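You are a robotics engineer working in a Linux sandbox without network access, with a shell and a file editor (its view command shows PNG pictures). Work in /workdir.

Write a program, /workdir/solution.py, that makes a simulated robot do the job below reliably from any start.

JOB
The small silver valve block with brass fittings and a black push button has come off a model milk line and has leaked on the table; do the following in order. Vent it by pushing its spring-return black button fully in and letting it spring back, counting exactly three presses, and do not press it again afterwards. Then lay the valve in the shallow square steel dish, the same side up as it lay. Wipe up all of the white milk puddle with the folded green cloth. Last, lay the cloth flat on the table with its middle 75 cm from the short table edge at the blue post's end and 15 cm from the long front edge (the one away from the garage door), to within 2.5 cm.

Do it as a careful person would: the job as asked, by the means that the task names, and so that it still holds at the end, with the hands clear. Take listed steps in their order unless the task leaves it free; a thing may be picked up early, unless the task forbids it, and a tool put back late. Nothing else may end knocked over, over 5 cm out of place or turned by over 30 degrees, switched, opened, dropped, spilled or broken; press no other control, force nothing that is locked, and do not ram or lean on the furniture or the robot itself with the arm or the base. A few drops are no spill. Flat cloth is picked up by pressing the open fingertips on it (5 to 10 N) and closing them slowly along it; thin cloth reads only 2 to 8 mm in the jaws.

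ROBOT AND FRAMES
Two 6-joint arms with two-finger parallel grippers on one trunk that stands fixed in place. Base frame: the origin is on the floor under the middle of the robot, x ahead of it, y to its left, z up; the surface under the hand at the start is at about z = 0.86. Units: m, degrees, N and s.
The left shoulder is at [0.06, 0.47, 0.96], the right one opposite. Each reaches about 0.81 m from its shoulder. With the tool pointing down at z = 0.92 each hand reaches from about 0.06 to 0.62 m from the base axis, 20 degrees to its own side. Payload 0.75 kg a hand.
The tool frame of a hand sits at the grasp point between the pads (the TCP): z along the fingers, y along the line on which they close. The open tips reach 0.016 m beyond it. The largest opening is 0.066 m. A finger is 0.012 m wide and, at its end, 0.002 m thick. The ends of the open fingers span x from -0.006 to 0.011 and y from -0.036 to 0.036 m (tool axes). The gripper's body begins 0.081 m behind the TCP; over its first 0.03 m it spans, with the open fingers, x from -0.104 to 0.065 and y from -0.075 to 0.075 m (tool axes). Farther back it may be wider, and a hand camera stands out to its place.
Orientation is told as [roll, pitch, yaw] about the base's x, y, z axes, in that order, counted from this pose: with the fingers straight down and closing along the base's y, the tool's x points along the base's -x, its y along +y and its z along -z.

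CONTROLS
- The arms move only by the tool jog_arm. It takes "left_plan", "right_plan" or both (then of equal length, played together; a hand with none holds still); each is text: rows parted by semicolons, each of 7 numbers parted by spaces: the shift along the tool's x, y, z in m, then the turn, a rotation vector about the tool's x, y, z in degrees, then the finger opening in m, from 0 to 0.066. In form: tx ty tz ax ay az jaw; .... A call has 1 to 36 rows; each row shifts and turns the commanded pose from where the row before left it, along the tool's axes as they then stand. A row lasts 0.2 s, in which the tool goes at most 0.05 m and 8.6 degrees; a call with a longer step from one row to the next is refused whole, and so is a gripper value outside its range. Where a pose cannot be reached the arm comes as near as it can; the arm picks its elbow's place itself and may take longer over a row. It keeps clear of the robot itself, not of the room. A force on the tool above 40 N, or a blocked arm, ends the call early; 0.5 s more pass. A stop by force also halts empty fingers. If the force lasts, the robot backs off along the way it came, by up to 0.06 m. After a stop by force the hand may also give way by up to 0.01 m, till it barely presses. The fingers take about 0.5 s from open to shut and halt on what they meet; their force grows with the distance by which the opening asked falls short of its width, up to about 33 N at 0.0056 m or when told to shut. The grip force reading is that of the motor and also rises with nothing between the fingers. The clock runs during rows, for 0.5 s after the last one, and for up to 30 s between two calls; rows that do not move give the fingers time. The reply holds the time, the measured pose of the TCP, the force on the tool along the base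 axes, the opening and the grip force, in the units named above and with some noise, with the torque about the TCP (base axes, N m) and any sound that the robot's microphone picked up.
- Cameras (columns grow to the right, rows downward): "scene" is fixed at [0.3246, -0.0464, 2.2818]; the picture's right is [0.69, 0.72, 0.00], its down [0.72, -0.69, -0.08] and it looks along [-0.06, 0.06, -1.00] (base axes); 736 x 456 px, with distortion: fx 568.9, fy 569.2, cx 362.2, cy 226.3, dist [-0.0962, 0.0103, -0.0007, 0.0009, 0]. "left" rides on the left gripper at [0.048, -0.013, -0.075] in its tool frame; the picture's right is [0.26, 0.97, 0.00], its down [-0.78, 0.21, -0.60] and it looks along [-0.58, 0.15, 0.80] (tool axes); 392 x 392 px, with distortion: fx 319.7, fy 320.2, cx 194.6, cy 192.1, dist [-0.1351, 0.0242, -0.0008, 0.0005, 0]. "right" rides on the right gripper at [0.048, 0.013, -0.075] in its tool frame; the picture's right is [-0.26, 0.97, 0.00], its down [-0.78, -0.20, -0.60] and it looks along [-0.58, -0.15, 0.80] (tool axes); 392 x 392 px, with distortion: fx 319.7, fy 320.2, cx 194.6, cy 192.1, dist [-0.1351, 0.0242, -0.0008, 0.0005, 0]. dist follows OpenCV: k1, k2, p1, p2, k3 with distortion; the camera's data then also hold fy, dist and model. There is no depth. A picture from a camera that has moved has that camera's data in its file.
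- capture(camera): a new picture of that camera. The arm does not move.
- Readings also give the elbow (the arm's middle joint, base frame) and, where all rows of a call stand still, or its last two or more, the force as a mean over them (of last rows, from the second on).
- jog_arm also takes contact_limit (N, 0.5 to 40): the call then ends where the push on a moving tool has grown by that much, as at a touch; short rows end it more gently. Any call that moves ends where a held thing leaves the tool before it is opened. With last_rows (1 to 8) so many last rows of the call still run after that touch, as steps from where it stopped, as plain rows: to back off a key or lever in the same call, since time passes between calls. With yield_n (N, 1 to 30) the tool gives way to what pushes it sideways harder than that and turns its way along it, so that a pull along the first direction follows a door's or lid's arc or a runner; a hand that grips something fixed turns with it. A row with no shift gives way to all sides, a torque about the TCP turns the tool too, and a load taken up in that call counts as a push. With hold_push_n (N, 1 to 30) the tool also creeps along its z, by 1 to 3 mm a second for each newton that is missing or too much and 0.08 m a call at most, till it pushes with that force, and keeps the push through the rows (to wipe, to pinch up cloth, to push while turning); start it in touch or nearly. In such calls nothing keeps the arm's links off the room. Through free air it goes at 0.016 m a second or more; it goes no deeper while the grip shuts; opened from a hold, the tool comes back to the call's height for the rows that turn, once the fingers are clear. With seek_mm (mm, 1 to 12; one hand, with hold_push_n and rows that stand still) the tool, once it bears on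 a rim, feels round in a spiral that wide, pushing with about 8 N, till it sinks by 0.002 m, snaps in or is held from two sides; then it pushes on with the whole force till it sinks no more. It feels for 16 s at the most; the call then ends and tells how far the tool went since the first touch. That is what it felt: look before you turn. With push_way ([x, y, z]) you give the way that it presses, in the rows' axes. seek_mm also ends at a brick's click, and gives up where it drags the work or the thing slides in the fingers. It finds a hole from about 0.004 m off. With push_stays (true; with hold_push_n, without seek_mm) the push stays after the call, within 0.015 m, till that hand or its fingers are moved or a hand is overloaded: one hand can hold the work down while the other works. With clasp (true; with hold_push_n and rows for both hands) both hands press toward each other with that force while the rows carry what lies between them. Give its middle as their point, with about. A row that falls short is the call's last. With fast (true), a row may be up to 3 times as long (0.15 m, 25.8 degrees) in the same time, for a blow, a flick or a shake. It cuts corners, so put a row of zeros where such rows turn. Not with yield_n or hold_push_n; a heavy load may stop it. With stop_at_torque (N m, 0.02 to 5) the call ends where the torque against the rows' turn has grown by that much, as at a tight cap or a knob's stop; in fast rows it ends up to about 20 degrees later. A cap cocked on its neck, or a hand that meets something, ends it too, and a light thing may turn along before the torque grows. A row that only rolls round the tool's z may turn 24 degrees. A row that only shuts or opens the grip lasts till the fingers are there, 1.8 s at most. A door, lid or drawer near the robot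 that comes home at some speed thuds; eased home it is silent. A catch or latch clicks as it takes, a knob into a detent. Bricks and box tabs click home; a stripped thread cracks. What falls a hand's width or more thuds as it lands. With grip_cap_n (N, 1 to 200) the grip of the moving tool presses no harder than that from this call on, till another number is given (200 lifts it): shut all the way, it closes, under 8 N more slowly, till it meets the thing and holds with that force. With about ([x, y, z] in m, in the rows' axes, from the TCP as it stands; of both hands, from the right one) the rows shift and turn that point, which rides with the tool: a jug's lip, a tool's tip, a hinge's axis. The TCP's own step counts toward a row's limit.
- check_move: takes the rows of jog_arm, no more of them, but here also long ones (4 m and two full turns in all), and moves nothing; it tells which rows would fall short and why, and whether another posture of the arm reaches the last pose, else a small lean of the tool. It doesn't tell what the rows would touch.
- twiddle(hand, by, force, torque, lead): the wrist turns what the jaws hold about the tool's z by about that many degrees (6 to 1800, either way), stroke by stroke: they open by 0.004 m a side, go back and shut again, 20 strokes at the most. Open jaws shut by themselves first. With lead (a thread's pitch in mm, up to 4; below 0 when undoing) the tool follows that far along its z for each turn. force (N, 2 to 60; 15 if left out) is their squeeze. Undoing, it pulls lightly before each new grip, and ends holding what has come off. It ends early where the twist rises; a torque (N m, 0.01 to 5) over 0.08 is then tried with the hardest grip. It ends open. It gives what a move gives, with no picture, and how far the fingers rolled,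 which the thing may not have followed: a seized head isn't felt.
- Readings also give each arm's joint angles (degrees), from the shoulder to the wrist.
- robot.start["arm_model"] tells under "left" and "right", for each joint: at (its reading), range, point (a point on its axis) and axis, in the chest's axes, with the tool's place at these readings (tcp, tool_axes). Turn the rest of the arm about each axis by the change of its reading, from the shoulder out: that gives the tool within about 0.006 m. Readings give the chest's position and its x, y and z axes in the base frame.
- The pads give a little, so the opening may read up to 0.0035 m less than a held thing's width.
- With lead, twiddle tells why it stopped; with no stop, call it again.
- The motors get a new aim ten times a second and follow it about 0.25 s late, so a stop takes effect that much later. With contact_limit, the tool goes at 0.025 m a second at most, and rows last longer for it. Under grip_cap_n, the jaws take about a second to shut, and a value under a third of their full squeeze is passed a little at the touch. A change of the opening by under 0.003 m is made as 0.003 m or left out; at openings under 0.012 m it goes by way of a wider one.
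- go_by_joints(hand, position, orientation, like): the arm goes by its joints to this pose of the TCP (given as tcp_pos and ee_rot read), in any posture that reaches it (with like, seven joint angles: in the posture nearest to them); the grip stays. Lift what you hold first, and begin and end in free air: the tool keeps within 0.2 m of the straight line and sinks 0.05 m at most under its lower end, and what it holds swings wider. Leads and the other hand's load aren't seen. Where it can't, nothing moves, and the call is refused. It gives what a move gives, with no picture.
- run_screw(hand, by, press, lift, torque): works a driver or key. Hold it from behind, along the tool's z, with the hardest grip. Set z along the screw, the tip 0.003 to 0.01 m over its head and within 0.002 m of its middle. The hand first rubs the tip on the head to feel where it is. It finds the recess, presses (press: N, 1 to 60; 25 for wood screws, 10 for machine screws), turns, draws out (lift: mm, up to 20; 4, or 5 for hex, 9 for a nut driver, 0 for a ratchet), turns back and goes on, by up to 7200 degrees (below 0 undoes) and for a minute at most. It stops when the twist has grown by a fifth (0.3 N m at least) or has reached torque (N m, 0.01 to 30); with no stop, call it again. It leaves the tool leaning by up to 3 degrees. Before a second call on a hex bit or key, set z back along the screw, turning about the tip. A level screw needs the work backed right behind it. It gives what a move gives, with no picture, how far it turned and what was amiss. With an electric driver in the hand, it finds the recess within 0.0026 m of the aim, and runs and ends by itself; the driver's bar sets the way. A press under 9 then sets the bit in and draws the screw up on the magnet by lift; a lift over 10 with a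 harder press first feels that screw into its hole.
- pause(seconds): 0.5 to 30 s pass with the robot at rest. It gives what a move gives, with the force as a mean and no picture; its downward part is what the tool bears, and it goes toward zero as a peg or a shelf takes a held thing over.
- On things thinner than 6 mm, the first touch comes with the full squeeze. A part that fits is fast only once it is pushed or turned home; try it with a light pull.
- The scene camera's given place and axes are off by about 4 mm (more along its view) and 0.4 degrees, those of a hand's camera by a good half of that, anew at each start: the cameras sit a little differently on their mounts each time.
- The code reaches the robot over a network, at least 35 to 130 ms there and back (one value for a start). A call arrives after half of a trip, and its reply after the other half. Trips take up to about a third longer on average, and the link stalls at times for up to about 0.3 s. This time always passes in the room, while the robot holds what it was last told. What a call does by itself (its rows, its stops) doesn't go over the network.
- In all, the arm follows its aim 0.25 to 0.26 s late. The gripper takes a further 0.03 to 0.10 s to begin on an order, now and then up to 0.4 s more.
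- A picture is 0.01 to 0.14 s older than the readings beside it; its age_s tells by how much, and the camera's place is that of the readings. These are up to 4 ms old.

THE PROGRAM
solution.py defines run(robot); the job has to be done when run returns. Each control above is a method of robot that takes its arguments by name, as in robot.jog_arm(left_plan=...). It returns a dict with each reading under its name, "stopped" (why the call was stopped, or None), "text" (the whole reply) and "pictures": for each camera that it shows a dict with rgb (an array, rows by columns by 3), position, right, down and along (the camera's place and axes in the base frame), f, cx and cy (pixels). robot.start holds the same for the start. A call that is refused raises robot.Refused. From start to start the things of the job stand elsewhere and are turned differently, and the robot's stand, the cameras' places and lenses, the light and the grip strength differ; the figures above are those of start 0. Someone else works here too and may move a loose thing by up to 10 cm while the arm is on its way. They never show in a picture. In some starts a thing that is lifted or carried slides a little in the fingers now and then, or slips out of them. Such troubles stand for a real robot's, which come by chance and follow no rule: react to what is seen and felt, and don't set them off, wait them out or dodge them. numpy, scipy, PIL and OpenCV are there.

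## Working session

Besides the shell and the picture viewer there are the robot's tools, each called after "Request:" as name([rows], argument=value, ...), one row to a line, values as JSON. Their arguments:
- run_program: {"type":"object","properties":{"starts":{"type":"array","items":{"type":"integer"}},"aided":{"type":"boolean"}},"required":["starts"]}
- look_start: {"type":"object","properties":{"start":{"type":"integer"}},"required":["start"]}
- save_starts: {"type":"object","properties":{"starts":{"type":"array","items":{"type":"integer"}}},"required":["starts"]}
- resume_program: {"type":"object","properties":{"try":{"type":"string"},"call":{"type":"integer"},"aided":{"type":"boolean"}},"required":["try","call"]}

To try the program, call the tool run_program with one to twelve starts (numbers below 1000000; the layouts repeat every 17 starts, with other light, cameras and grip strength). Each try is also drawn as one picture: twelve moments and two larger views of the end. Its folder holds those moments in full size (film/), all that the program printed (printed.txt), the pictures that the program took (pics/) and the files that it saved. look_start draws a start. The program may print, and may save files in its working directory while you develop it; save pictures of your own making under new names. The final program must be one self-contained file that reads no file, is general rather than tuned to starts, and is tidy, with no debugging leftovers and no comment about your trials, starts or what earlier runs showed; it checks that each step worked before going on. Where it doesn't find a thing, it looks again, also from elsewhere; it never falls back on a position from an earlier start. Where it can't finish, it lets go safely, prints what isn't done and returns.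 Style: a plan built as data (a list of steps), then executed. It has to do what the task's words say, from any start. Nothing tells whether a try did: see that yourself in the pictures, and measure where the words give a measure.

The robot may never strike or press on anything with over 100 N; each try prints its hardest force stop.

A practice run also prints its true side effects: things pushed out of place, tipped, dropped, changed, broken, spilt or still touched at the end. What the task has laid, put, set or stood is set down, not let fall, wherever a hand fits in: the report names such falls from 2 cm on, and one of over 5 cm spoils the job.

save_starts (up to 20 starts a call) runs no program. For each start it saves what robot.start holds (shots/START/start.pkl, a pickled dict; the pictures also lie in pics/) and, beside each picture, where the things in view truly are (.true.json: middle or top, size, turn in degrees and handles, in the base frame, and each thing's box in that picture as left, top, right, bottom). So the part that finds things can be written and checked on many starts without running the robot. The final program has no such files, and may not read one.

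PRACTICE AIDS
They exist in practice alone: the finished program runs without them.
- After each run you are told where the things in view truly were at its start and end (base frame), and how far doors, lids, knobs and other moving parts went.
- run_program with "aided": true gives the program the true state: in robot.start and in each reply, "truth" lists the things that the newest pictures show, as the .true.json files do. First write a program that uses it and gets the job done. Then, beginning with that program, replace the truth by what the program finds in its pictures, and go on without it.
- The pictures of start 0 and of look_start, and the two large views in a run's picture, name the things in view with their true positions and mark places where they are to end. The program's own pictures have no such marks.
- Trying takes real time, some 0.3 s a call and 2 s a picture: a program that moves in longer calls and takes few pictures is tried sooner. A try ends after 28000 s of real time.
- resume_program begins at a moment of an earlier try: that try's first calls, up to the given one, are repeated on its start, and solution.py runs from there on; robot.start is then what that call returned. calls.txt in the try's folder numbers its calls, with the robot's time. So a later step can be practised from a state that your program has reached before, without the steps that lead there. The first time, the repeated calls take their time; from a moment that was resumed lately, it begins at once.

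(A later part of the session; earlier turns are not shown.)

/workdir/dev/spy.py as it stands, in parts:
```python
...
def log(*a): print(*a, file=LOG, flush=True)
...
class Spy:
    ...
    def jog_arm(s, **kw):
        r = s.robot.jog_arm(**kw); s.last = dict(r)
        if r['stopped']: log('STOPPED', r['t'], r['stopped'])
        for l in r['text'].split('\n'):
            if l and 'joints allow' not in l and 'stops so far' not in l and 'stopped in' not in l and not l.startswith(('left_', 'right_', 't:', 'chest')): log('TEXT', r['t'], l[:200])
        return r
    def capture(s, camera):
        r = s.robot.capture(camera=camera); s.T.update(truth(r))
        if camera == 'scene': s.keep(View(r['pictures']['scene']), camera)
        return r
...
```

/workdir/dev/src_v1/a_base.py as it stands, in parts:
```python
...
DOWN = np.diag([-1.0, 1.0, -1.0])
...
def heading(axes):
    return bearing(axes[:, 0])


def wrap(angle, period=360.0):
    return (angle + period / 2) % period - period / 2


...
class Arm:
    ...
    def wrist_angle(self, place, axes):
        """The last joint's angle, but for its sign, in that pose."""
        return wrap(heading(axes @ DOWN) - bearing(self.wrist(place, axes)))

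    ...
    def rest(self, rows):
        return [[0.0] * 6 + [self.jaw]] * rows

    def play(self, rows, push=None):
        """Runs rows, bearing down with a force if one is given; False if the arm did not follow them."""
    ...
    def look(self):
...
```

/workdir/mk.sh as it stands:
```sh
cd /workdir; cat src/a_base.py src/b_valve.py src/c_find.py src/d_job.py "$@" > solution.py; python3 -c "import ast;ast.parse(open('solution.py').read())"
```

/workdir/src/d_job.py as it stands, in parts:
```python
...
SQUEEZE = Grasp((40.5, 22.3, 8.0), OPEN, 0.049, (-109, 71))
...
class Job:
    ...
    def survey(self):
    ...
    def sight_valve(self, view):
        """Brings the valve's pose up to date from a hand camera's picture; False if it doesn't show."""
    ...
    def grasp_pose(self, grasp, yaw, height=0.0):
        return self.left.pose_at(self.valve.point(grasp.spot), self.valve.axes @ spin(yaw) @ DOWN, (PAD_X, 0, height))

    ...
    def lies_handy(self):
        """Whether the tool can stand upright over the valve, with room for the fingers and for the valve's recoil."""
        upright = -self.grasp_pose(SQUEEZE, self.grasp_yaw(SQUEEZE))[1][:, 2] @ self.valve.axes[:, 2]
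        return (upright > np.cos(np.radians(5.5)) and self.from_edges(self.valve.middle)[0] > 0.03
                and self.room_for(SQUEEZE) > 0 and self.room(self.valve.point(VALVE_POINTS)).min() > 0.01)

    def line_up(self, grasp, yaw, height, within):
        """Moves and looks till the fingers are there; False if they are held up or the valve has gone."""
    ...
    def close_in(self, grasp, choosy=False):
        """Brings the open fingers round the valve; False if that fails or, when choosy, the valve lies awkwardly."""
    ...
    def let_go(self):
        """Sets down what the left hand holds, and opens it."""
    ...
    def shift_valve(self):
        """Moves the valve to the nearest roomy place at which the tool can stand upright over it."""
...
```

```bash
cd /workdir && tail -12 runs/037_start13/calls.txt | cut -c1-200; grep -n -A4 -B2 "TEXT" runs/035_start0/log.txt | cut -c1-220 | head -60; sed -n 48,60p runs/020_start104/calls.txt | cut -c1-200
```

```text
174 257.6 s jog_arm
175 258.6 s jog_arm
176 259.6 s jog_arm
177 260.6 s jog_arm
178 261.6 s jog_arm
179 261.6 s capture
180 265.2 s jog_arm
181 266.3 s jog_arm
182 268.1 s jog_arm
183 268.2 s capture
184 270.3 s jog_arm
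185 271.5 s jog_arm
48-<< close_in True
49->> press_button 52.8
50:TEXT 55.9 heard: click
51-    mv l 55.9 n 10 push None [314.8 173.8 880. ] [   0.5    0.4 -105.7] lag [-1.3  2.4 -4.8] F [ 2.8 -3.4  5.6] w 0.0493 32.5 q [106.6, -0.8, 58.6, -55.7] -56
52-    mv l 57.1 n 3 push None [315.  173.9 880. ] [   0.6    0.5 -105.7] lag [-1.5  2.3 -4.8] F [ 2.3 -2.5  5.2] w 0.0524 0.0 q [106.6, -0.9, 58.6, -55.7] -56
53-    mv l 58.9 n 5 push None [315.1 174.  880. ] [   0.6    0.5 -105.7] lag [-1.6  2.2 -4.8] F [ 1.8 -2.5  4.4] w 0.066 0.2 q [106.6, -0.9, 58.6, -55.6] -56
54-  valve 10 True [294. 152. 873.] [ 0.4 -0.4 -8.2] stroke 0 match 0.90 pad [40.2 27.1  6.7] [  0.4   0.  -97.5] ([0.296, 0.153, 0.874], 84.0, 0, -0.0) w 0.066
--
83-<< close_in True
84->> press_button 86.2
85:TEXT 89.5 heard: click, click
86-    mv l 89.5 n 10 push None [313.5 168.7 882.5] [   0.7    1.1 -117. ] lag [-0.4  1.4  5.2] F [ 10.2 -11.9   0.8] w 0.0491 32.8 q [105.6, -1.6, 59.3, -65.6] -66
87-    mv l 90.7 n 3 push None [313.5 169.2 882.3] [   0.6    1.3 -117.1] lag [-0.4  0.9  5.4] F [ 2.  -2.5 -3.5] w 0.0522 0.1 q [105.6, -1.7, 59.4, -65.6] -66
88-    mv l 92.5 n 5 push None [313.4 169.2 882.2] [   0.6    1.3 -117.1] lag [-0.3  0.9  5.5] F [ 2.1 -2.  -4.5] w 0.066 0.1 q [105.7, -1.7, 59.4, -65.7] -66
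89-  valve 16 True [289. 153. 873.] [  0.8   0.  -19.9] stroke 0 match 0.91 pad [40.3 26.3  8.9] [  0.9   0.5 -97.3] ([0.291, 0.153, 0.874], 73.0, 0, -0.0) w 0.066
48 66.4 s jog_arm
49 66.5 s capture
50 68.0 s jog_arm
51 69.0 s jog_arm
52 69.1 s capture
53 72.5 s jog_arm
54 73.7 s jog_arm
55 75.5 s jog_arm
56 75.6 s capture
57 78.1 s jog_arm
58 79.5 s jog_arm
59 80.8 s jog_arm
60 82.3 s jog_arm
```

```bash
cd /workdir && cat > dev/x_hold.py <<'EOF'


def run(robot):
    def heard(r): return sum(l.count('click') for l in r['text'].split('\n') if 'heard' in l)
    print('start', heard(robot.start), robot.start['t'], robot.start['left_gripper_width'])
    for k in range(12):
        r = robot.jog_arm(left_plan="0 0 0 0 0 0 0.042")
        print(heard(r), r['t'], r['left_gripper_width'], r['left_gripper_force'], r['left_contact_force'])
    for k in range(6):
        r = robot.pause(seconds=20)
        print(heard(r), r['t'], r['left_gripper_width'], r['left_gripper_force'], r['left_contact_force'])
EOF
sh mk.sh dev/x_hold.py
```

```text
(no output)
```

Request:
resume_program(try="037_start13", call=180)

```text
start 13: the program ran to its end; ended at 398 s after 18 calls; force stops 0; side effects: air valve is still touched; air valve button is still touched; folded cloth was laid on the spill, not wiped over it; picture: runs/038_start13/film.png
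truly, at the start (base frame, m): black valve button middle [0.321, -0.004, 0.876], slid to -0.0 (shut 0.0, open 0.004); push-button air valve middle [0.291, 0.015, 0.874], turned 66.0 degrees; weigh dish top [0.407, 0.222, 0.864], turned -128.0 degrees; folded cleaning cloth middle [0.321, -0.206, 0.87], turned -61.0 degrees; table front strip top [0.375, -0.17, 0.86], turned -90.0 degrees; square weighing dish middle [0.407, 0.222, 0.866], turned -128.0 degrees; steel spur gear middle [0.575, -0.305, 0.874], turned -90.0 degrees; set-screw shaft collar middle [0.55, -0.38, 0.867], turned -90.0 degrees; bearing inner ring middle [0.671, 0.263, 0.892], turned to 0.0 degrees (shut 0.0, open 360.0); black pillow block bearing middle [0.673, 0.263, 0.893], turned -90.0 degrees; scrubbing brush middle [0.665, -0.315, 0.877], turned -8.0 degrees; dark v-belt sheave middle [0.654, 0.402, 0.872], turned -90.0 degrees
truly, at the end (base frame, m): push-button air valve middle [0.345, 0.061, 0.875], turned 40.0 degrees; weigh dish top [0.407, 0.222, 0.864], turned -128.0 degrees; folded cleaning cloth middle [0.321, -0.206, 0.87], turned -61.0 degrees; table front strip top [0.375, -0.17, 0.86], turned -90.0 degrees; square weighing dish middle [0.407, 0.222, 0.866], turned -128.0 degrees; bearing inner ring middle [0.671, 0.263, 0.892], turned to 0.0 degrees (shut 0.0, open 360.0); black pillow block bearing middle [0.673, 0.263, 0.893], turned -90.0 degrees; steel spur gear middle [0.575, -0.305, 0.874], turned -90.0 degrees; stainless tank lid middle [0.8, -0.032, 0.891], turned -90.0 degrees; dark v-belt sheave middle [0.654, 0.402, 0.872], turned -90.0 degrees
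truly, parts that move: black valve button slides from 0 (shut) to 4 (open) mm: -0 at the start, -0 to 4 on the way, 4 at the end; bearing inner ring turns from 0 (shut) to 360 (open) degrees: 0 at the start, 0 to 0 on the way, 0 at the end
start 1 265.2 0.0495
0 265.9 0.0495 32.3 [7.2, -9.0, 0.5]
0 266.7 0.0495 31.5 [7.8, -8.5, -0.5]
0 267.5 0.0495 32.0 [6.9, -6.7, 0.8]
0 268.3 0.0495 32.0 [8.3, -8.7, 0.6]
0 269.1 0.0495 31.8 [7.8, -8.5, -0.2]
0 269.8 0.0495 31.8 [7.4, -7.7, 0.4]
0 270.6 0.0495 31.1 [6.1, -8.6, 0.9]
0 271.4 0.0495 31.9 [7.7, -8.0, 0.6]
0 272.2 0.0495 31.6 [7.0, -8.4, -1.1]
0 272.9 0.0495 31.4 [6.4, -8.5, -0.5]
0 273.7 0.0495 31.6 [7.1, -8.9, 0.4]
0 274.5 0.0495 31.9 [7.3, -8.8, 0.2]
0 295.1 0.0495 30.6 [7.2, -8.8, -0.2]
0 315.6 0.0492 30.9 [6.4, -7.9, -0.4]
0 336.2 0.0492 31.0 [7.1, -7.7, -0.1]
0 356.8 0.0488 30.0 [6.6, -7.4, -0.2]
0 377.4 0.0488 29.7 [7.3, -8.0, -4.7]
0 397.9 0.0488 29.0 [7.3, -8.6, -5.4]
```

Request:
resume_program(try="035_start0", call=62)

```text
start 0: the program ran to its end; ended at 223 s after 18 calls; force stops 0; side effects: air valve is still touched; air valve button is still touched; folded cloth was laid on the spill, not wiped over it; picture: runs/039_start0/film.png
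truly, at the start (base frame, m): black valve button middle [0.335, 0.151, 0.876], slid to -0.0 (shut 0.0, open 0.004); push-button air valve middle [0.299, 0.153, 0.874], turned 96.0 degrees; weigh dish top [0.375, 0.425, 0.864], turned -12.0 degrees; folded cleaning cloth middle [0.31, -0.215, 0.87], turned -33.0 degrees; table front strip top [0.325, -0.12, 0.86], turned -90.0 degrees; square weighing dish middle [0.375, 0.425, 0.866], turned -12.0 degrees; steel spur gear middle [0.525, -0.255, 0.874], turned -90.0 degrees; set-screw shaft collar middle [0.5, -0.33, 0.867], turned -90.0 degrees; bearing inner ring middle [0.621, 0.313, 0.892], turned to 0.0 degrees (shut 0.0, open 360.0); scrubbing brush middle [0.615, -0.265, 0.877], turned -8.0 degrees; black pillow block bearing middle [0.623, 0.313, 0.893], turned -90.0 degrees
truly, at the end (base frame, m): black valve button middle [0.325, 0.141, 0.877], slid to 0.004 (shut 0.0, open 0.004); push-button air valve middle [0.295, 0.152, 0.874], turned 79.0 degrees; weigh dish top [0.375, 0.425, 0.864], turned -12.0 degrees; folded cleaning cloth middle [0.31, -0.215, 0.87], turned -33.0 degrees; table front strip top [0.325, -0.12, 0.86], turned -90.0 degrees; square weighing dish middle [0.375, 0.425, 0.866], turned -12.0 degrees; bearing inner ring middle [0.621, 0.313, 0.892], turned to 0.0 degrees (shut 0.0, open 360.0); black pillow block bearing middle [0.623, 0.313, 0.893], turned -90.0 degrees; dark v-belt sheave middle [0.604, 0.452, 0.872], turned -90.0 degrees; polished stepped shaft middle [0.672, 0.427, 0.873], turned -90.0 degrees
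truly, parts that move: black valve button slides from 0 (shut) to 4 (open) mm: -0 at the start, -0 to 4 on the way, 4 at the end; bearing inner ring turns from 0 (shut) to 360 (open) degrees: 0 at the start, 0 to 0 on the way, 0 at the end
start 2 89.5 0.0491
0 90.2 0.0491 32.2 [9.5, -12.1, 0.3]
0 91.1 0.0491 32.5 [9.7, -11.9, 0.4]
0 91.8 0.0491 32.6 [9.8, -12.6, 0.1]
0 92.7 0.0491 32.3 [10.4, -11.3, 0.5]
0 93.5 0.0491 33.1 [8.9, -12.5, 0.9]
0 94.2 0.0491 32.3 [9.4, -11.1, 0.8]
0 95.0 0.0491 33.2 [10.0, -11.9, 0.5]
0 95.8 0.0491 31.6 [10.2, -11.6, -0.6]
0 96.6 0.0491 31.9 [10.0, -11.6, -0.3]
0 97.4 0.0491 32.5 [9.4, -12.1, 0.4]
0 98.2 0.0491 33.0 [9.9, -11.8, 0.6]
0 99.0 0.0491 32.9 [9.3, -12.0, -0.5]
0 119.6 0.0491 32.0 [9.8, -12.2, -0.2]
0 140.2 0.049 32.3 [2.2, -1.8, 0.0]
0 160.8 0.049 31.7 [2.7, -4.4, -0.1]
0 181.3 0.049 31.7 [3.4, -3.4, -0.6]
0 201.9 0.049 31.5 [2.8, -3.5, 0.1]
0 222.5 0.049 31.1 [3.0, -3.8, 0.3]
```

Request:
resume_program(try="020_start104", call=53)

```text
start 104: the program ran to its end; ended at 206 s after 18 calls; force stops 0; side effects: folded cloth was laid on the spill, not wiped over it; picture: runs/040_start104/film.png
truly, at the start (base frame, m): black valve button middle [0.356, 0.156, 0.876], slid to -0.0 (shut 0.0, open 0.004); push-button air valve middle [0.386, 0.138, 0.874], turned -114.0 degrees; weigh dish top [0.349, 0.378, 0.864], turned 97.0 degrees; folded cleaning cloth middle [0.272, -0.272, 0.87], turned -49.0 degrees; table front strip top [0.325, -0.17, 0.86], turned -90.0 degrees; square weighing dish middle [0.349, 0.378, 0.866], turned 97.0 degrees; steel spur gear middle [0.525, -0.305, 0.874], turned -90.0 degrees; bearing inner ring middle [0.621, 0.263, 0.892], turned to 0.0 degrees (shut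 0.0, open 360.0); black pillow block bearing middle [0.623, 0.263, 0.893], turned -90.0 degrees; set-screw shaft collar middle [0.5, -0.38, 0.867], turned -90.0 degrees; scrubbing brush middle [0.615, -0.315, 0.877], turned -8.0 degrees; dark v-belt sheave middle [0.604, 0.402, 0.872], turned -90.0 degrees; stainless tank lid middle [0.75, -0.032, 0.891], turned -90.0 degrees; polished stepped shaft middle [0.672, 0.377, 0.873], turned -90.0 degrees; push-type grease gun middle [0.622, -0.405, 0.879], turned 2.0 degrees
truly, at the end (base frame, m): black valve button middle [0.387, 0.171, 0.876], slid to -0.0 (shut 0.0, open 0.004); push-button air valve middle [0.398, 0.137, 0.874], turned -155.0 degrees; weigh dish top [0.349, 0.378, 0.864], turned 97.0 degrees; folded cleaning cloth middle [0.272, -0.272, 0.87], turned -49.0 degrees; table front strip top [0.325, -0.17, 0.86], turned -90.0 degrees; square weighing dish middle [0.349, 0.378, 0.866], turned 97.0 degrees; bearing inner ring middle [0.621, 0.263, 0.892], turned to 0.0 degrees (shut 0.0, open 360.0); black pillow block bearing middle [0.623, 0.263, 0.893], turned -90.0 degrees; dark v-belt sheave middle [0.604, 0.402, 0.872], turned -90.0 degrees; polished stepped shaft middle [0.672, 0.377, 0.873], turned -90.0 degrees; brass terminal plate middle [0.769, 0.08, 0.894], turned -90.0 degrees; corroded stub shaft middle [0.765, 0.189, 0.874], turned -90.0 degrees; stainless tank lid middle [0.75, -0.032, 0.891], turned -90.0 degrees; short puller jaw middle [0.749, 0.353, 0.868], turned to -0.0 degrees (shut -4.0, open 45.0); long puller jaw middle [0.728, 0.385, 0.868], turned to -0.0 degrees (shut -4.0, open 45.0); flanged bronze bush middle [0.812, 0.066, 0.896], turned -82.0 degrees
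truly, parts that move: black valve button slides from 0 (shut) to 4 (open) mm: -0 at the start, -0 to 4 on the way, -0 at the end; bearing inner ring turns from 0 (shut) to 360 (open) degrees: 0 at the start, 0 to 0 on the way, 0 at the end; long puller jaw turns from -4 (shut) to 45 (open) degrees: -0 at the start, -0 to -0 on the way, -0 at the end; short puller jaw turns from -4 (shut) to 45 (open) degrees: -0 at the start, -0 to -0 on the way, -0 at the end
start 2 72.5 0.0469
0 73.3 0.0469 25.2 [-4.2, 4.8, 0.9]
0 74.1 0.0469 25.5 [-5.4, 4.7, 0.8]
0 74.9 0.0469 25.5 [-4.0, 4.6, 0.6]
0 75.7 0.0469 25.4 [-3.7, 4.9, 0.3]
0 76.5 0.0469 24.9 [-4.3, 4.3, 1.1]
0 77.3 0.0469 25.2 [-4.9, 5.1, 0.7]
0 78.0 0.0469 25.5 [-4.1, 5.2, 1.3]
0 79.5 0.0465 19.8 [-4.5, 4.2, 0.9]
0 80.2 0.0465 19.5 [-4.3, 4.8, 0.4]
0 81.0 0.0465 19.3 [-4.8, 4.4, 1.5]
0 81.8 0.0465 19.6 [-4.2, 4.5, 0.4]
0 82.6 0.0465 19.5 [-4.9, 5.1, 1.0]
0 103.2 0.0406 0.1 [-5.3, 4.1, 0.0]
0 123.8 0.0406 0.1 [-4.4, 5.0, 0.9]
0 144.4 0.0406 0.1 [-3.7, 6.0, -0.1]
0 165.0 0.0406 0.0 [-3.9, 3.6, 0.2]
0 185.5 0.0406 0.2 [-4.0, 4.5, 1.0]
0 206.1 0.0406 0.1 [-4.2, 3.4, 1.3]
```

```bash
cd /workdir && cat > dev/spikes.py <<'EOF'
import re,glob,sys,numpy as np
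for f in sorted(glob.glob('runs/%s/log.txt'%sys.argv[1])):
    L=open(f).read().split('\n')
    calls={l.split()[1]:l.split()[0] for l in open(f.replace('log.txt','calls.txt')) if 'jog' in l}
    mv=[]
    for i,l in enumerate(L):
        if l.startswith('>> press_button'):
            prev=[x for x in L[:i] if x.startswith('    mv')][-1]
            nxt=[x for x in L[i:] if x.startswith('    mv')][:2]
            F=[np.array(re.search(r'F \[(.*?)\]',x).group(1).split(),float) for x in [prev]+nxt]
            t=nxt[0].split()[2]
            d=min(np.linalg.norm(F[1]-F[0]),np.linalg.norm(F[1]-F[2]))
            if d>12: print(f.split('/')[1],'call',calls.get(t),F[0],F[1],F[2],re.search(r' w (\S+ \S+)',nxt[0]).group(1))
EOF
python3 dev/spikes.py '03[4-7]_*'
```

```text
035_start7 call 107 [-1.   1.2  4.2] [  8.3 -15.1  11.8] [ 1.9 -1.   1.1] 0.0498 28.9
035_start7 call 130 [ 4.9 -9.6 -5.4] [ 10.2 -21.    1. ] [-2.8  4.9 -1.6] 0.0481 29.2
037_start6 call 96 [-4.7  4.6  2.8] [ 5.9 -4.7  5. ] [-11.5  12.7  -2.2] 0.0507 31.7
```

```bash
cd /workdir && cat > dev/spikes.py <<'EOF'
import re,glob,sys,numpy as np
n=0
for f in sorted(glob.glob('runs/%s/log.txt'%sys.argv[1])):
    L=open(f).read().split('\n')
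    calls={l.split()[1]:l.split()[0] for l in open(f.replace('log.txt','calls.txt')) if 'jog' in l}
    for i,l in enumerate(L):
        if l.startswith('>> press_button'):
          try:
            prev=[x for x in L[:i] if x.startswith('    mv')][-1]
            nxt=[x for x in L[i:] if x.startswith('    mv')][:2]
            F=[np.array(re.search(r'F \[(.*?)\]',x).group(1).split(),float) for x in [prev]+nxt]
            P=np.array(re.search(r'\[(.*?)\]',nxt[0]).group(1).split(),float)
            r=P[:2]-[60,470]; r/=np.linalg.norm(r); s=np.array([-r[1],r[0]])
            t=nxt[0].split()[2]; n+=1
            if abs(F[1][:2]@s)>4.5: print(f.split('/')[1],'call',calls.get(t),F[0],F[1],F[2],'side %.0f'%(F[1][:2]@s),re.search(r' w (\S+ \S+)',nxt[0]).group(1))
          except Exception as e: pass
print(n)
EOF
python3 dev/spikes.py '0*'
```

```text
013_start13 call 13 [ 8.3  3.8 10.1] [ 7.4  4.6 11.4] [-9.6 16.2 -2.9] side 7 0.066 0.1
013_start15 call 13 [5.4 4.6 9. ] [4.6 5.7 8.6] [-16.2  22.1  -8.4] side 7 0.066 0.2
013_start22 call 13 [ 6.5 -5.8 11.4] [ 6.1 -4.5  9.6] [-16.3  15.   -7.7] side -6 0.0661 0.0
013_start24 call 13 [ 8.5  1.8 10.6] [ 7.8  2.3 11.3] [-10.2  20.7  -5.4] side 6 0.0661 0.0
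013_start6 call 13 [5.4 3.8 9.8] [6.2 4.7 8.8] [-15.7  18.7  -7.3] side 7 0.066 0.0
138
```

```bash
cd /workdir && sed -i 's/if abs(F\[1\]\[:2\]@s)>4.5:/if np.linalg.norm(F[1]-F[0])>12:/' dev/spikes.py && python3 dev/spikes.py '0[1-3]*' | grep -v "^013\|^012\|^011\|^010" | cut -c1-150
```

```text
016_start14 call 69 [ 1.4 -1.   5.4] [-7.7 13.8  1.3] [ 1.7 -1.7  5.5] side 1 0.0492 32.1
016_start15 call 74 [ 7.6 -8.6 -3.5] [ 17.1 -20.2  -1.1] [-2.8  3.4 -6.7] side 0 0.0485 31.5
016_start16 call 29 [ 18.3 -18.8  -1. ] [-6.3  6.8 -2.2] [ 5.2 -4.3 -4.5] side -0 0.05 23.9
016_start16 call 65 [ 2.1 -3.4  5.3] [ 12.4 -11.9   9.7] [ 2.1 -1.6  4.4] side 1 0.05 24.0
016_start22 call 54 [-9.3  9.6  0.1] [ 6.2 -3.7  4.9] [-11.2  10.1  -1.8] side 2 0.0493 32.1
016_start22 call 86 [-3.1  2.4 -8. ] [ 5.9 -5.9  0.5] [ 8.4 -7.4 -5.1] side -0 0.0501 33.0
018_start11 call 28 [ 1.6 -1.3  6.4] [-7.   9.2  2.7] [ 2.5 -0.8  4.9] side 1 0.0493 32.6
018_start5 call 33 [-1.4  1.3  3.5] [ 8.  -7.4  7.9] [ 3.6 -3.   4.8] side 0 0.051 19.8
018_start9 call 33 [  9.2 -21.8  -2.7] [ 4.3 -8.7 -0.1] [ 4.3 -8.9 -5. ] side 1 0.0492 32.2
019_start39 call 34 [ 5.1 -4.3 -5.8] [ 17.3 -14.8   0.1] [-3.1  4.2 -7.5] side 1 0.0498 28.5
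019_start39 call 57 [-16.7  16.3  -2.5] [-2.6  3.4  0.9] [-12.3  11.5  -1.3] side 1 0.0497 28.8
019_start39 call 87 [ 13.8 -12.8  -3.2] [ 3.2 -3.7  0.4] [ 12.2 -11.5  -2.8] side -0 0.0498 26.1
019_start5 call 73 [-17.6  14.6  -1.3] [-5.1  5.3  2.4] [-16.6  15.3  -0.9] side 0 0.0499 18.4
022_start104 call 55 [-11.5  13.9  -1.5] [-1.5  1.8  3.4] [-1.8  3.   3.6] side 0 0.0488 32.7
035_start13 call 128 [-0.8  2.4 -7.1] [ 6.5 -8.9 -0.8] [ 2.1 -3.  -5.8] side -0 0.0502 31.9
035_start7 call 89 [ 1.7 -2.   4.9] [-5.1  7.8 -2.3] [0.2 1.9 1.1] side -1 0.0507 9.8
035_start7 call 107 [-1.   1.2  4.2] [  8.3 -15.1  11.8] [ 1.9 -1.   1.1] side 0 0.0498 28.9
035_start7 call 130 [ 4.9 -9.6 -5.4] [ 10.2 -21.    1. ] [-2.8  4.9 -1.6] side -1 0.0481 29.2
037_start13 call 151 [ 11.1 -13.1  -4.1] [ 0.7  0.5 -0.2] [ 5.5 -7.4 -3.1] side 1 0.0502 32.4
037_start6 call 96 [-4.7  4.6  2.8] [ 5.9 -4.7  5. ] [-11.5  12.7  -2.2] side 1 0.0507 31.7
138
```

```bash
cd /workdir && cat > dev/x_hold.py <<'EOF'


def run(robot):
    def heard(r): return sum(l.count('click') for l in r['text'].split('\n') if 'heard' in l)
    print('start', heard(robot.start), robot.start['t'], robot.start['left_gripper_width'])
    print(robot.start['text'][:900])
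    for k in range(8):
        r = robot.jog_arm(left_plan="0 0 0 0 0 0 0.042")
        print(heard(r), r['t'], r['left_gripper_width'], r['left_gripper_force'], r['left_contact_force'])
    for k in range(2):
        r = robot.pause(seconds=20)
        print(heard(r), r['t'], r['left_gripper_width'], r['left_gripper_force'], r['left_contact_force'])
EOF
sh mk.sh dev/x_hold.py
```

```text
(no output)
```

Request:
resume_program(try="035_start7", call=89)

```text
start 7: the program ran to its end; ended at 165 s after 10 calls; force stops 0; side effects: air valve is still touched; air valve button is still touched; folded cloth was laid on the spill, not wiped over it; picture: runs/041_start7/film.png
truly, at the start (base frame, m): black valve button middle [0.267, -0.009, 0.876], slid to -0.0 (shut 0.0, open 0.004); push-button air valve middle [0.259, 0.026, 0.874], turned 20.0 degrees; weigh dish top [0.366, 0.203, 0.864], turned -46.0 degrees; folded cleaning cloth middle [0.348, -0.308, 0.87], turned -167.0 degrees; table front strip top [0.325, -0.22, 0.86], turned -90.0 degrees; square weighing dish middle [0.366, 0.203, 0.866], turned -46.0 degrees; steel spur gear middle [0.525, -0.355, 0.874], turned -90.0 degrees; set-screw shaft collar middle [0.5, -0.43, 0.867], turned -90.0 degrees; bearing inner ring middle [0.621, 0.213, 0.892], turned to 0.0 degrees (shut 0.0, open 360.0); black pillow block bearing middle [0.623, 0.213, 0.893], turned -90.0 degrees; scrubbing brush middle [0.615, -0.365, 0.877], turned -8.0 degrees; tin with rust-guard oil middle [0.515, -0.545, 0.882], turned -90.0 degrees; push-type grease gun middle [0.622, -0.455, 0.879], turned 2.0 degrees; dark v-belt sheave middle [0.604, 0.352, 0.872], turned -90.0 degrees; polished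 stepped shaft middle [0.672, 0.327, 0.873], turned -90.0 degrees
truly, at the end (base frame, m): weigh dish top [0.366, 0.203, 0.864], turned -46.0 degrees; folded cleaning cloth middle [0.348, -0.308, 0.87], turned -167.0 degrees; table front strip top [0.325, -0.22, 0.86], turned -90.0 degrees; square weighing dish middle [0.366, 0.203, 0.866], turned -46.0 degrees; bearing inner ring middle [0.621, 0.213, 0.892], turned to 0.0 degrees (shut 0.0, open 360.0); black pillow block bearing middle [0.623, 0.213, 0.893], turned -90.0 degrees; steel spur gear middle [0.525, -0.355, 0.874], turned -90.0 degrees
truly, parts that move: black valve button slides from 0 (shut) to 4 (open) mm: -0 at the start, -0 to 4 on the way, 4 at the end; bearing inner ring turns from 0 (shut) to 360 (open) degrees: 0 at the start, 0 to 0 on the way, 0 at the end
start 1 117.2 0.0507
t: 117.2
left_tcp_pos: [0.2964, 0.0247, 0.8806]
left_ee_rot: [-2.8, -3.5, 179.4]
left_contact_force: [-4.4, 7.3, -1.2]
left_mean force: [0.0, -0.12, 4.38]
left_moment: [-0.19, -0.31, 0.0]
left_gripper_width: 0.0507
left_gripper_force: 9.9
left_joint angles: [61.4, 37.5, 0.0, 68.3, 1.6, 78.3, -119.7]
left_elbow: [0.1698, 0.268, 1.1621]
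right_tcp_pos: [0.0135, -0.7343, 1.0929]
right_ee_rot: [0.7, 1.6, -99.8]
right_contact_force: [-0.2, 3.4, -3.7]
right_mean force: [2.78, 10.17, -8.76]
right_moment: [-0.34, 0.01, 0.02]
right_gripper_width: 0.0659
right_gripper_force: 0.0
right_joint angles: [-100.5, -15.9, 0.0, 100.5, 0.7, 97.0, -0.6]
right_elbow: [0.065, -0.446, 1.2648]
left joints allow a turn about the tool's z of: [50.0, -290.0]
chest position: [0.0001, 0.0001, 0.96]
chest axes: [[1.0, 0.0, 0.0], [0.0, 1.0, 0.0], [0.0, 0.0, 1.0]]
heard: click
stopped in row 5 (left hand): the held thing
0 118.2 0.0492 25.0 [0.8, 2.0, 0.9]
0 118.9 0.0492 25.0 [-1.1, 0.4, 0.4]
0 119.7 0.0492 25.5 [0.3, 1.6, 0.5]
0 120.4 0.0492 25.7 [-0.2, 0.9, 0.6]
0 121.2 0.0492 25.5 [0.8, 2.5, 0.2]
0 122.0 0.0492 25.3 [0.1, 1.4, 0.0]
0 122.8 0.0492 24.9 [-1.2, 1.1, 0.1]
0 123.5 0.0492 25.5 [-0.3, 1.1, 0.8]
0 144.1 0.0492 25.1 [-4.7, 8.0, 0.2]
0 164.6 0.049 25.2 [-4.9, 7.0, 0.6]
```

```bash
cd /workdir; for f in runs/01[4-9]*/log.txt runs/0[23]*/log.txt; do awk -v f=$f '/>> press_button/{p=1} /^PRESS/{p=0} p&&/STOPPED/{print f, $0}' $f; done | cut -c1-200; cat runs/01[4-9]*/log.txt runs/0[23]*/log.txt | grep -c "^PRESS"; cat runs/01[6-9]*/log.txt runs/0[23]*/log.txt | grep "^PRESS" | sed 's/.*w (\(.*\)) drift.*/\1/' | sort | awk '{printf "%s%s  ", $1,$2}'
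```

```text
runs/035_start7/log.txt STOPPED 117.2 stopped in row 5 (left hand): the held thing left the tool; the commanded pose is now the measured one
130
0.0474,29.9  0.0475,25.0  0.0475,30.9  0.0476,30.9  0.0476,31.0  0.0477,28.7  0.0478,32.0  0.0478,32.3  0.0481,29.2  0.0482,29.6  0.0483,32.1  0.0485,30.5  0.0485,31.5  0.0485,31.7  0.0485,31.9  0.0486,27.6  0.0486,31.9  0.0488,25.7  0.0488,30.6  0.0488,32.7  0.0489,28.4  0.0489,32.0  0.0489,32.7  0.049,20.6  0.049,28.7  0.049,31.6  0.049,31.9  0.0491,20.0  0.0491,21.5  0.0491,29.0  0.0491,32.2  0.0491,32.6  0.0491,32.8  0.0492,25.3  0.0492,26.1  0.0492,28.6  0.0492,29.5  0.0492,30.5  0.0492,32.1  0.0492,32.2  0.0492,32.2  0.0492,32.3  0.0492,32.6  0.0493,20.4  0.0493,20.6  0.0493,32.1  0.0493,32.3  0.0493,32.5  0.0493,32.6  0.0494,26.8  0.0495,18.8  0.0495,19.6  0.0495,20.6  0.0495,20.6  0.0495,20.9  0.0495,30.0  0.0495,31.6  0.0495,32.1  0.0495,32.6  0.0496,28.2  0.0496,29.1  0.0496,29.1  0.0496,29.9  0.0496,30.0  0.0496,31.9  0.0496,32.1  0.0496,32.7  0.0496,33.0  0.0497,18.2  0.0497,28.8  0.0498,26.1  0.0498,27.9  0.0498,27.9  0.0498,28.5  0.0498,28.9  0.0498,29.6  0.0498,32.3  0.0499,16.5  0.0499,18.4  0.0499,22.7  0.0499,23.5  0.0499,25.5  0.05,19.0  0.05,23.9  0.05,24.0  0.05,29.0  0.05,29.8  0.05,30.4  0.05,30.6  0.05,32.1  0.05,32.8  0.0501,33.0  0.0502,27.2  0.0502,27.3  0.0502,27.5  0.0502,29.8  0.0502,30.2  0.0502,31.9  0.0502,32.4  0.0502,32.9  0.0503,18.2  0.0503,28.6  0.0503,32.3  0.0504,23.3  0.0504,23.4  0.0504,30.8  0.0505,23.0  0.0505,29.9  0.0506,20.1  0.0507,27.3  0.0507,31.7  0.0508,32.4  0.051,19.8  0.051,21.6  0.0512,30.2  0.0514,32.7  
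```

```bash
cd /workdir && cat > dev/x_cap.py <<'EOF'


def run(robot):
    def heard(r): return sum(l.count('click') for l in r['text'].split('\n') if 'heard' in l)
    def tr():
        t = robot.capture(camera='left')['truth']
        if isinstance(t, dict): t = t.get('things', t)
        return [(x['centre'], x.get('yaw'), x.get('now')) for x in t if 'valve' in x['name']]
    print(tr())
    for cap in (3, 6, 9, 12, 15, 20, 25, 200, 25, 20, 15, 12, 9, 6, 3, 1):
        r = robot.jog_arm(left_plan="0 0 0 0 0 0 0.04", grip_cap_n=cap)
        print(cap, heard(r), r['t'], r['left_gripper_width'], r['left_gripper_force'], r['stopped'], tr())
    r = robot.jog_arm(left_plan="0 0 0 0 0 0 0.056;0 0 0 0 0 0 0.066", grip_cap_n=200)
    print(cap, heard(r), r['t'], r['left_gripper_width'], r['left_gripper_force'], r['stopped'], tr())
EOF
sh mk.sh dev/x_cap.py
```

```text
(no output)
```

Request:
resume_program(try="035_start0", call=61, aided=true)

```text
start 0: the program ran to its end; ended at 107 s after 35 calls; force stops 0; side effects: folded cloth was laid on the spill, not wiped over it; picture: runs/042_start0/film.png
truly, at the start (base frame, m): black valve button middle [0.335, 0.151, 0.876], slid to -0.0 (shut 0.0, open 0.004); push-button air valve middle [0.299, 0.153, 0.874], turned 96.0 degrees; weigh dish top [0.375, 0.425, 0.864], turned -12.0 degrees; folded cleaning cloth middle [0.31, -0.215, 0.87], turned -33.0 degrees; table front strip top [0.325, -0.12, 0.86], turned -90.0 degrees; square weighing dish middle [0.375, 0.425, 0.866], turned -12.0 degrees; steel spur gear middle [0.525, -0.255, 0.874], turned -90.0 degrees; set-screw shaft collar middle [0.5, -0.33, 0.867], turned -90.0 degrees; bearing inner ring middle [0.621, 0.313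, 0.892], turned to 0.0 degrees (shut 0.0, open 360.0); scrubbing brush middle [0.615, -0.265, 0.877], turned -8.0 degrees; black pillow block bearing middle [0.623, 0.313, 0.893], turned -90.0 degrees
truly, at the end (base frame, m): black valve button middle [0.327, 0.143, 0.876], slid to -0.0 (shut 0.0, open 0.004); push-button air valve middle [0.293, 0.154, 0.874], turned 79.0 degrees; weigh dish top [0.375, 0.425, 0.864], turned -12.0 degrees; folded cleaning cloth middle [0.31, -0.215, 0.87], turned -33.0 degrees; table front strip top [0.325, -0.12, 0.86], turned -90.0 degrees; square weighing dish middle [0.375, 0.425, 0.866], turned -12.0 degrees; bearing inner ring middle [0.621, 0.313, 0.892], turned to 0.0 degrees (shut 0.0, open 360.0); black pillow block bearing middle [0.623, 0.313, 0.893], turned -90.0 degrees; dark v-belt sheave middle [0.604, 0.452, 0.872], turned -90.0 degrees; polished stepped shaft middle [0.672, 0.427, 0.873], turned -90.0 degrees
truly, parts that move: black valve button slides from 0 (shut) to 4 (open) mm: -0 at the start, -0 to 4 on the way, -0 at the end; bearing inner ring turns from 0 (shut) to 360 (open) degrees: 0 at the start, 0 to 0 on the way, 0 at the end
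[([0.331, 0.145, 0.876], None, -0.0), ([0.296, 0.153, 0.874], 84.0, None)]
3 1 88.6 0.0534 6.9 None [([0.327, 0.143, 0.876], None, 0.0008), ([0.294, 0.154, 0.874], 80.0, None)]
6 1 90.0 0.0519 8.7 None [([0.326, 0.143, 0.876], None, 0.0021), ([0.295, 0.153, 0.874], 80.0, None)]
9 0 90.9 0.0519 8.4 None [([0.326, 0.143, 0.876], None, 0.0021), ([0.295, 0.153, 0.874], 80.0, None)]
12 0 92.3 0.0512 10.2 None [([0.326, 0.143, 0.876], None, 0.003), ([0.295, 0.153, 0.874], 81.0, None)]
15 0 93.7 0.05 12.6 None [([0.326, 0.143, 0.876], None, 0.004), ([0.296, 0.153, 0.874], 81.0, None)]
20 0 95.1 0.0498 18.8 None [([0.325, 0.142, 0.876], None, 0.004), ([0.295, 0.153, 0.874], 80.0, None)]
25 0 96.0 0.0498 19.0 None [([0.325, 0.142, 0.876], None, 0.004), ([0.295, 0.153, 0.874], 80.0, None)]
200 0 97.4 0.0496 32.6 None [([0.325, 0.143, 0.876], None, 0.004), ([0.295, 0.153, 0.874], 81.0, None)]
25 0 98.3 0.0496 32.3 None [([0.325, 0.143, 0.876], None, 0.004), ([0.295, 0.153, 0.874], 81.0, None)]
20 0 99.7 0.0496 20.4 None [([0.325, 0.143, 0.876], None, 0.004), ([0.295, 0.153, 0.874], 81.0, None)]
15 0 101.1 0.0498 16.8 None [([0.325, 0.143, 0.876], None, 0.004), ([0.295, 0.153, 0.874], 81.0, None)]
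12 0 102.0 0.05 13.5 None [([0.325, 0.143, 0.876], None, 0.004), ([0.295, 0.153, 0.874], 81.0, None)]
9 0 102.9 0.0503 11.3 None [([0.326, 0.143, 0.876], None, 0.0036), ([0.295, 0.153, 0.874], 81.0, None)]
6 0 103.8 0.0515 8.3 None [([0.326, 0.143, 0.876], None, 0.0023), ([0.295, 0.153, 0.874], 80.0, None)]
3 0 104.8 0.0537 4.6 None [([0.327, 0.142, 0.876], None, 0.0001), ([0.293, 0.153, 0.874], 79.0, None)]
1 0 105.7 0.0539 3.1 None [([0.327, 0.142, 0.876], None, -0.0), ([0.293, 0.154, 0.874], 79.0, None)]
1 0 106.8 0.066 0.0 None [([0.327, 0.143, 0.876], None, -0.0), ([0.293, 0.154, 0.874], 79.0, None)]
```

```bash
cd /workdir && cat > dev/x_cap.py <<'EOF'


def run(robot):
    def heard(r): return sum(l.count('click') for l in r['text'].split('\n') if 'heard' in l)
    def tr():
        t = robot.capture(camera='left')['truth']
        if isinstance(t, dict): t = t.get('things', t)
        return [x.get('yaw') or x.get('now') for x in t if 'valve' in x['name']]
    for cap in (3, 1, 4, 6, 7, 8, 8.5, 9, 9.5, 10, 10.5, 11, 12, 13, 14, 16, 9, 7, 6, 5, 4.5, 12, 7, 5, 4, 12, 7, 5, 3.5, 12):
        r = robot.jog_arm(left_plan="0 0 0 0 0 0 0.04;0 0 0 0 0 0 0.04;0 0 0 0 0 0 0.04", grip_cap_n=cap)
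        print(cap, heard(r), r['t'], r['left_gripper_width'], r['left_gripper_force'], r['stopped'], tr())
EOF
sh mk.sh dev/x_cap.py
```

```text
(no output)
```

Request:
resume_program(try="035_start0", call=61, aided=true)

```text
start 0: the program ran to its end; ended at 127 s after 60 calls; force stops 0; side effects: air valve is still touched; air valve button is still touched; folded cloth was laid on the spill, not wiped over it; picture: runs/043_start0/film.png
truly, at the start (base frame, m): black valve button middle [0.335, 0.151, 0.876], slid to -0.0 (shut 0.0, open 0.004); push-button air valve middle [0.299, 0.153, 0.874], turned 96.0 degrees; weigh dish top [0.375, 0.425, 0.864], turned -12.0 degrees; folded cleaning cloth middle [0.31, -0.215, 0.87], turned -33.0 degrees; table front strip top [0.325, -0.12, 0.86], turned -90.0 degrees; square weighing dish middle [0.375, 0.425, 0.866], turned -12.0 degrees; steel spur gear middle [0.525, -0.255, 0.874], turned -90.0 degrees; set-screw shaft collar middle [0.5, -0.33, 0.867], turned -90.0 degrees; bearing inner ring middle [0.621, 0.313, 0.892], turned to 0.0 degrees (shut 0.0, open 360.0); scrubbing brush middle [0.615, -0.265, 0.877], turned -8.0 degrees; black pillow block bearing middle [0.623, 0.313, 0.893], turned -90.0 degrees
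truly, at the end (base frame, m): black valve button middle [0.325, 0.141, 0.876], slid to 0.003 (shut 0.0, open 0.004); push-button air valve middle [0.294, 0.153, 0.874], turned 78.0 degrees; weigh dish top [0.375, 0.425, 0.864], turned -12.0 degrees; folded cleaning cloth middle [0.31, -0.215, 0.87], turned -33.0 degrees; table front strip top [0.325, -0.12, 0.86], turned -90.0 degrees; square weighing dish middle [0.375, 0.425, 0.866], turned -12.0 degrees; bearing inner ring middle [0.621, 0.313, 0.892], turned to 0.0 degrees (shut 0.0, open 360.0); black pillow block bearing middle [0.623, 0.313, 0.893], turned -90.0 degrees; dark v-belt sheave middle [0.604, 0.452, 0.872], turned -90.0 degrees; polished stepped shaft middle [0.672, 0.427, 0.873], turned -90.0 degrees
truly, parts that move: black valve button slides from 0 (shut) to 4 (open) mm: -0 at the start, -0 to 4 on the way, 3 at the end; bearing inner ring turns from 0 (shut) to 360 (open) degrees: 0 at the start, 0 to 0 on the way, 0 at the end
3 2 89.0 0.0512 9.5 None [0.003, 81.0]
1 0 90.4 0.0541 3.0 None [-0.0, 79.0]
4 0 91.7 0.0539 2.9 None [-0.0, 79.0]
6 0 93.0 0.0536 5.0 None [0.0003, 79.0]
7 0 94.3 0.0536 4.9 None [0.0003, 79.0]
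8 0 95.6 0.0534 5.8 None [0.0004, 79.0]
8.5 0 96.9 0.0534 6.2 None [0.0004, 79.0]
9 0 98.2 0.0525 7.4 None [0.0012, 79.0]
9.5 0 99.5 0.0525 7.1 None [0.0012, 79.0]
10 0 100.8 0.0519 8.0 None [0.0018, 79.0]
10.5 0 102.0 0.0519 8.4 None [0.0018, 79.0]
11 0 103.3 0.0515 8.4 None [0.0022, 79.0]
12 1 104.6 0.0505 9.9 None [0.0032, 80.0]
13 0 105.9 0.05 11.8 None [0.0037, 80.0]
14 0 107.2 0.0496 12.1 None [0.004, 80.0]
16 0 108.5 0.0496 15.8 None [0.004, 80.0]
9 0 109.8 0.05 10.6 None [0.0037, 79.0]
7 0 111.1 0.0515 9.1 None [0.0021, 79.0]
6 0 112.4 0.0515 8.6 None [0.0021, 79.0]
5 0 113.7 0.0517 7.8 None [0.0019, 79.0]
4.5 0 115.1 0.0525 6.7 None [0.0009, 79.0]
12 1 116.5 0.0503 10.5 None [0.0031, 79.0]
7 0 117.8 0.0512 8.5 None [0.0024, 79.0]
5 0 119.0 0.0517 7.2 None [0.0017, 79.0]
4 0 120.3 0.0525 6.1 None [0.0008, 78.0]
12 1 121.7 0.0502 9.9 None [0.003, 79.0]
7 0 123.0 0.0508 8.4 None [0.0024, 79.0]
5 0 124.3 0.0517 7.0 None [0.0016, 79.0]
3.5 0 125.6 0.0525 5.9 None [0.0008, 78.0]
12 1 126.9 0.0502 9.8 None [0.003, 78.0]
```

```bash
cd /workdir && cat > dev/x_stat.py <<'EOF'


import json
SQ = {'ramp': list(np.linspace(0.066, 0.042, 9)[1:]) + [0.042] * 2, 'step': [0.063, 0.060, 0.057, 0.057, 0.042, 0.042, 0.042]}
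RE = {'52': [0.052] * 3, '56': [0.056] * 3, 'ramp': [0.045, 0.048, 0.051, 0.054, 0.057, 0.057]}
N = 120
def run(robot):
    out = open('stat.txt', 'w')
    job = Job(robot); job.survey(); arm = job.left
    def jog(ws):
        c = arm.clicks; arm.jaw = ws[-1]; arm.play([[0.0] * 6 + [w] for w in ws]); st = arm.reply['stopped']
        if st: arm.play(arm.rest(3))
        return arm.clicks - c, arm.width, arm.reply['left_gripper_force'], st
    combos = [(s, r) for s in SQ for r in RE]
    yaw = None; n = 0; moved = False
    for k in range(2 * N):
        if n >= N: break
        quick = yaw is not None and job.lies_handy() and abs(arm.wrist_angle(*job.grasp_pose(SQUEEZE, yaw))) < 160 and job.line_up(SQUEEZE, yaw, 0.0, 0.0017)
        if not quick:
            moved = not job.close_in(SQUEEZE, choosy=not moved)
            if moved:
                job.shift_valve(); yaw = None; continue
            yaw = min(SQUEEZE.yaws, key=lambda y: abs(wrap(y - heading(job.valve.axes.T @ arm.axes @ DOWN))))
        s, r = combos[n % len(combos)]; n += 1
        v = job.valve
        pad = (v.axes.T @ (arm.position + arm.axes[:, 0] * 0.003 - v.origin) * 1000).round(1).tolist() + [round(heading(v.axes.T @ arm.axes @ DOWN), 1)]
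        a = jog(SQ[s]); t = arm.reply['t']; b = jog(RE[r] + [0.06, 0.066, 0.066])
        ok = job.sight_valve(arm.look()); w = job.valve
        drift = ((w.middle - v.middle) @ v.axes * 1000)[:2].round(1).tolist() + [round(wrap(heading(w.axes) - heading(v.axes)), 1)]
        print(json.dumps(dict(t=t, s=s, r=r, pad=pad, a=a, b=b, drift=drift, quick=bool(quick))), file=out, flush=True)
        if not ok or abs(drift[2]) > 25: yaw = None
    job.let_go()
EOF
cat > dev/stat.py <<'EOF'
import json,glob,sys,numpy as np,collections
R=[dict(json.loads(l),run=f.split('/')[1]) for p in sys.argv[1:] for f in sorted(glob.glob('runs/%s/stat.txt'%p)) for l in open(f)]
print(len(R),'quick',sum(r['quick'] for r in R))
for s in sorted({r['s'] for r in R}):
    X=[r for r in R if r['s']==s]; print('sq',s,len(X),dict(collections.Counter(r['a'][0] for r in X)),'stops',sum(bool(r['a'][3]) for r in X),'w',np.percentile([r['a'][1] for r in X],[0,5,50,95,100]).round(4),'drift',np.percentile([r['drift'][2] for r in X],[0,5,50,95,100]).round())
for s in sorted({r['r'] for r in R}):
    X=[r for r in R if r['r']==s]; print('re',s,len(X),dict(collections.Counter(r['b'][0] for r in X)),'stops',sum(bool(r['b'][3]) for r in X),'drift',np.percentile([r['drift'][2] for r in X],[0,5,50,95,100]).round(),np.percentile([np.hypot(*r['drift'][:2]) for r in X],[50,95,100]).round())
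for r in [r for r in R if r['a'][0]!=1 or r['b'][0] or r['a'][3]][:40]: print(r['run'],r['t'],r['s'],r['r'],r['pad'],r['a'][:3],bool(r['a'][3]),r['b'][0],r['drift'])
EOF
mv dev/stat.py dev/sqstat.py; sh mk.sh dev/x_stat.py
```

```text
(no output)
```

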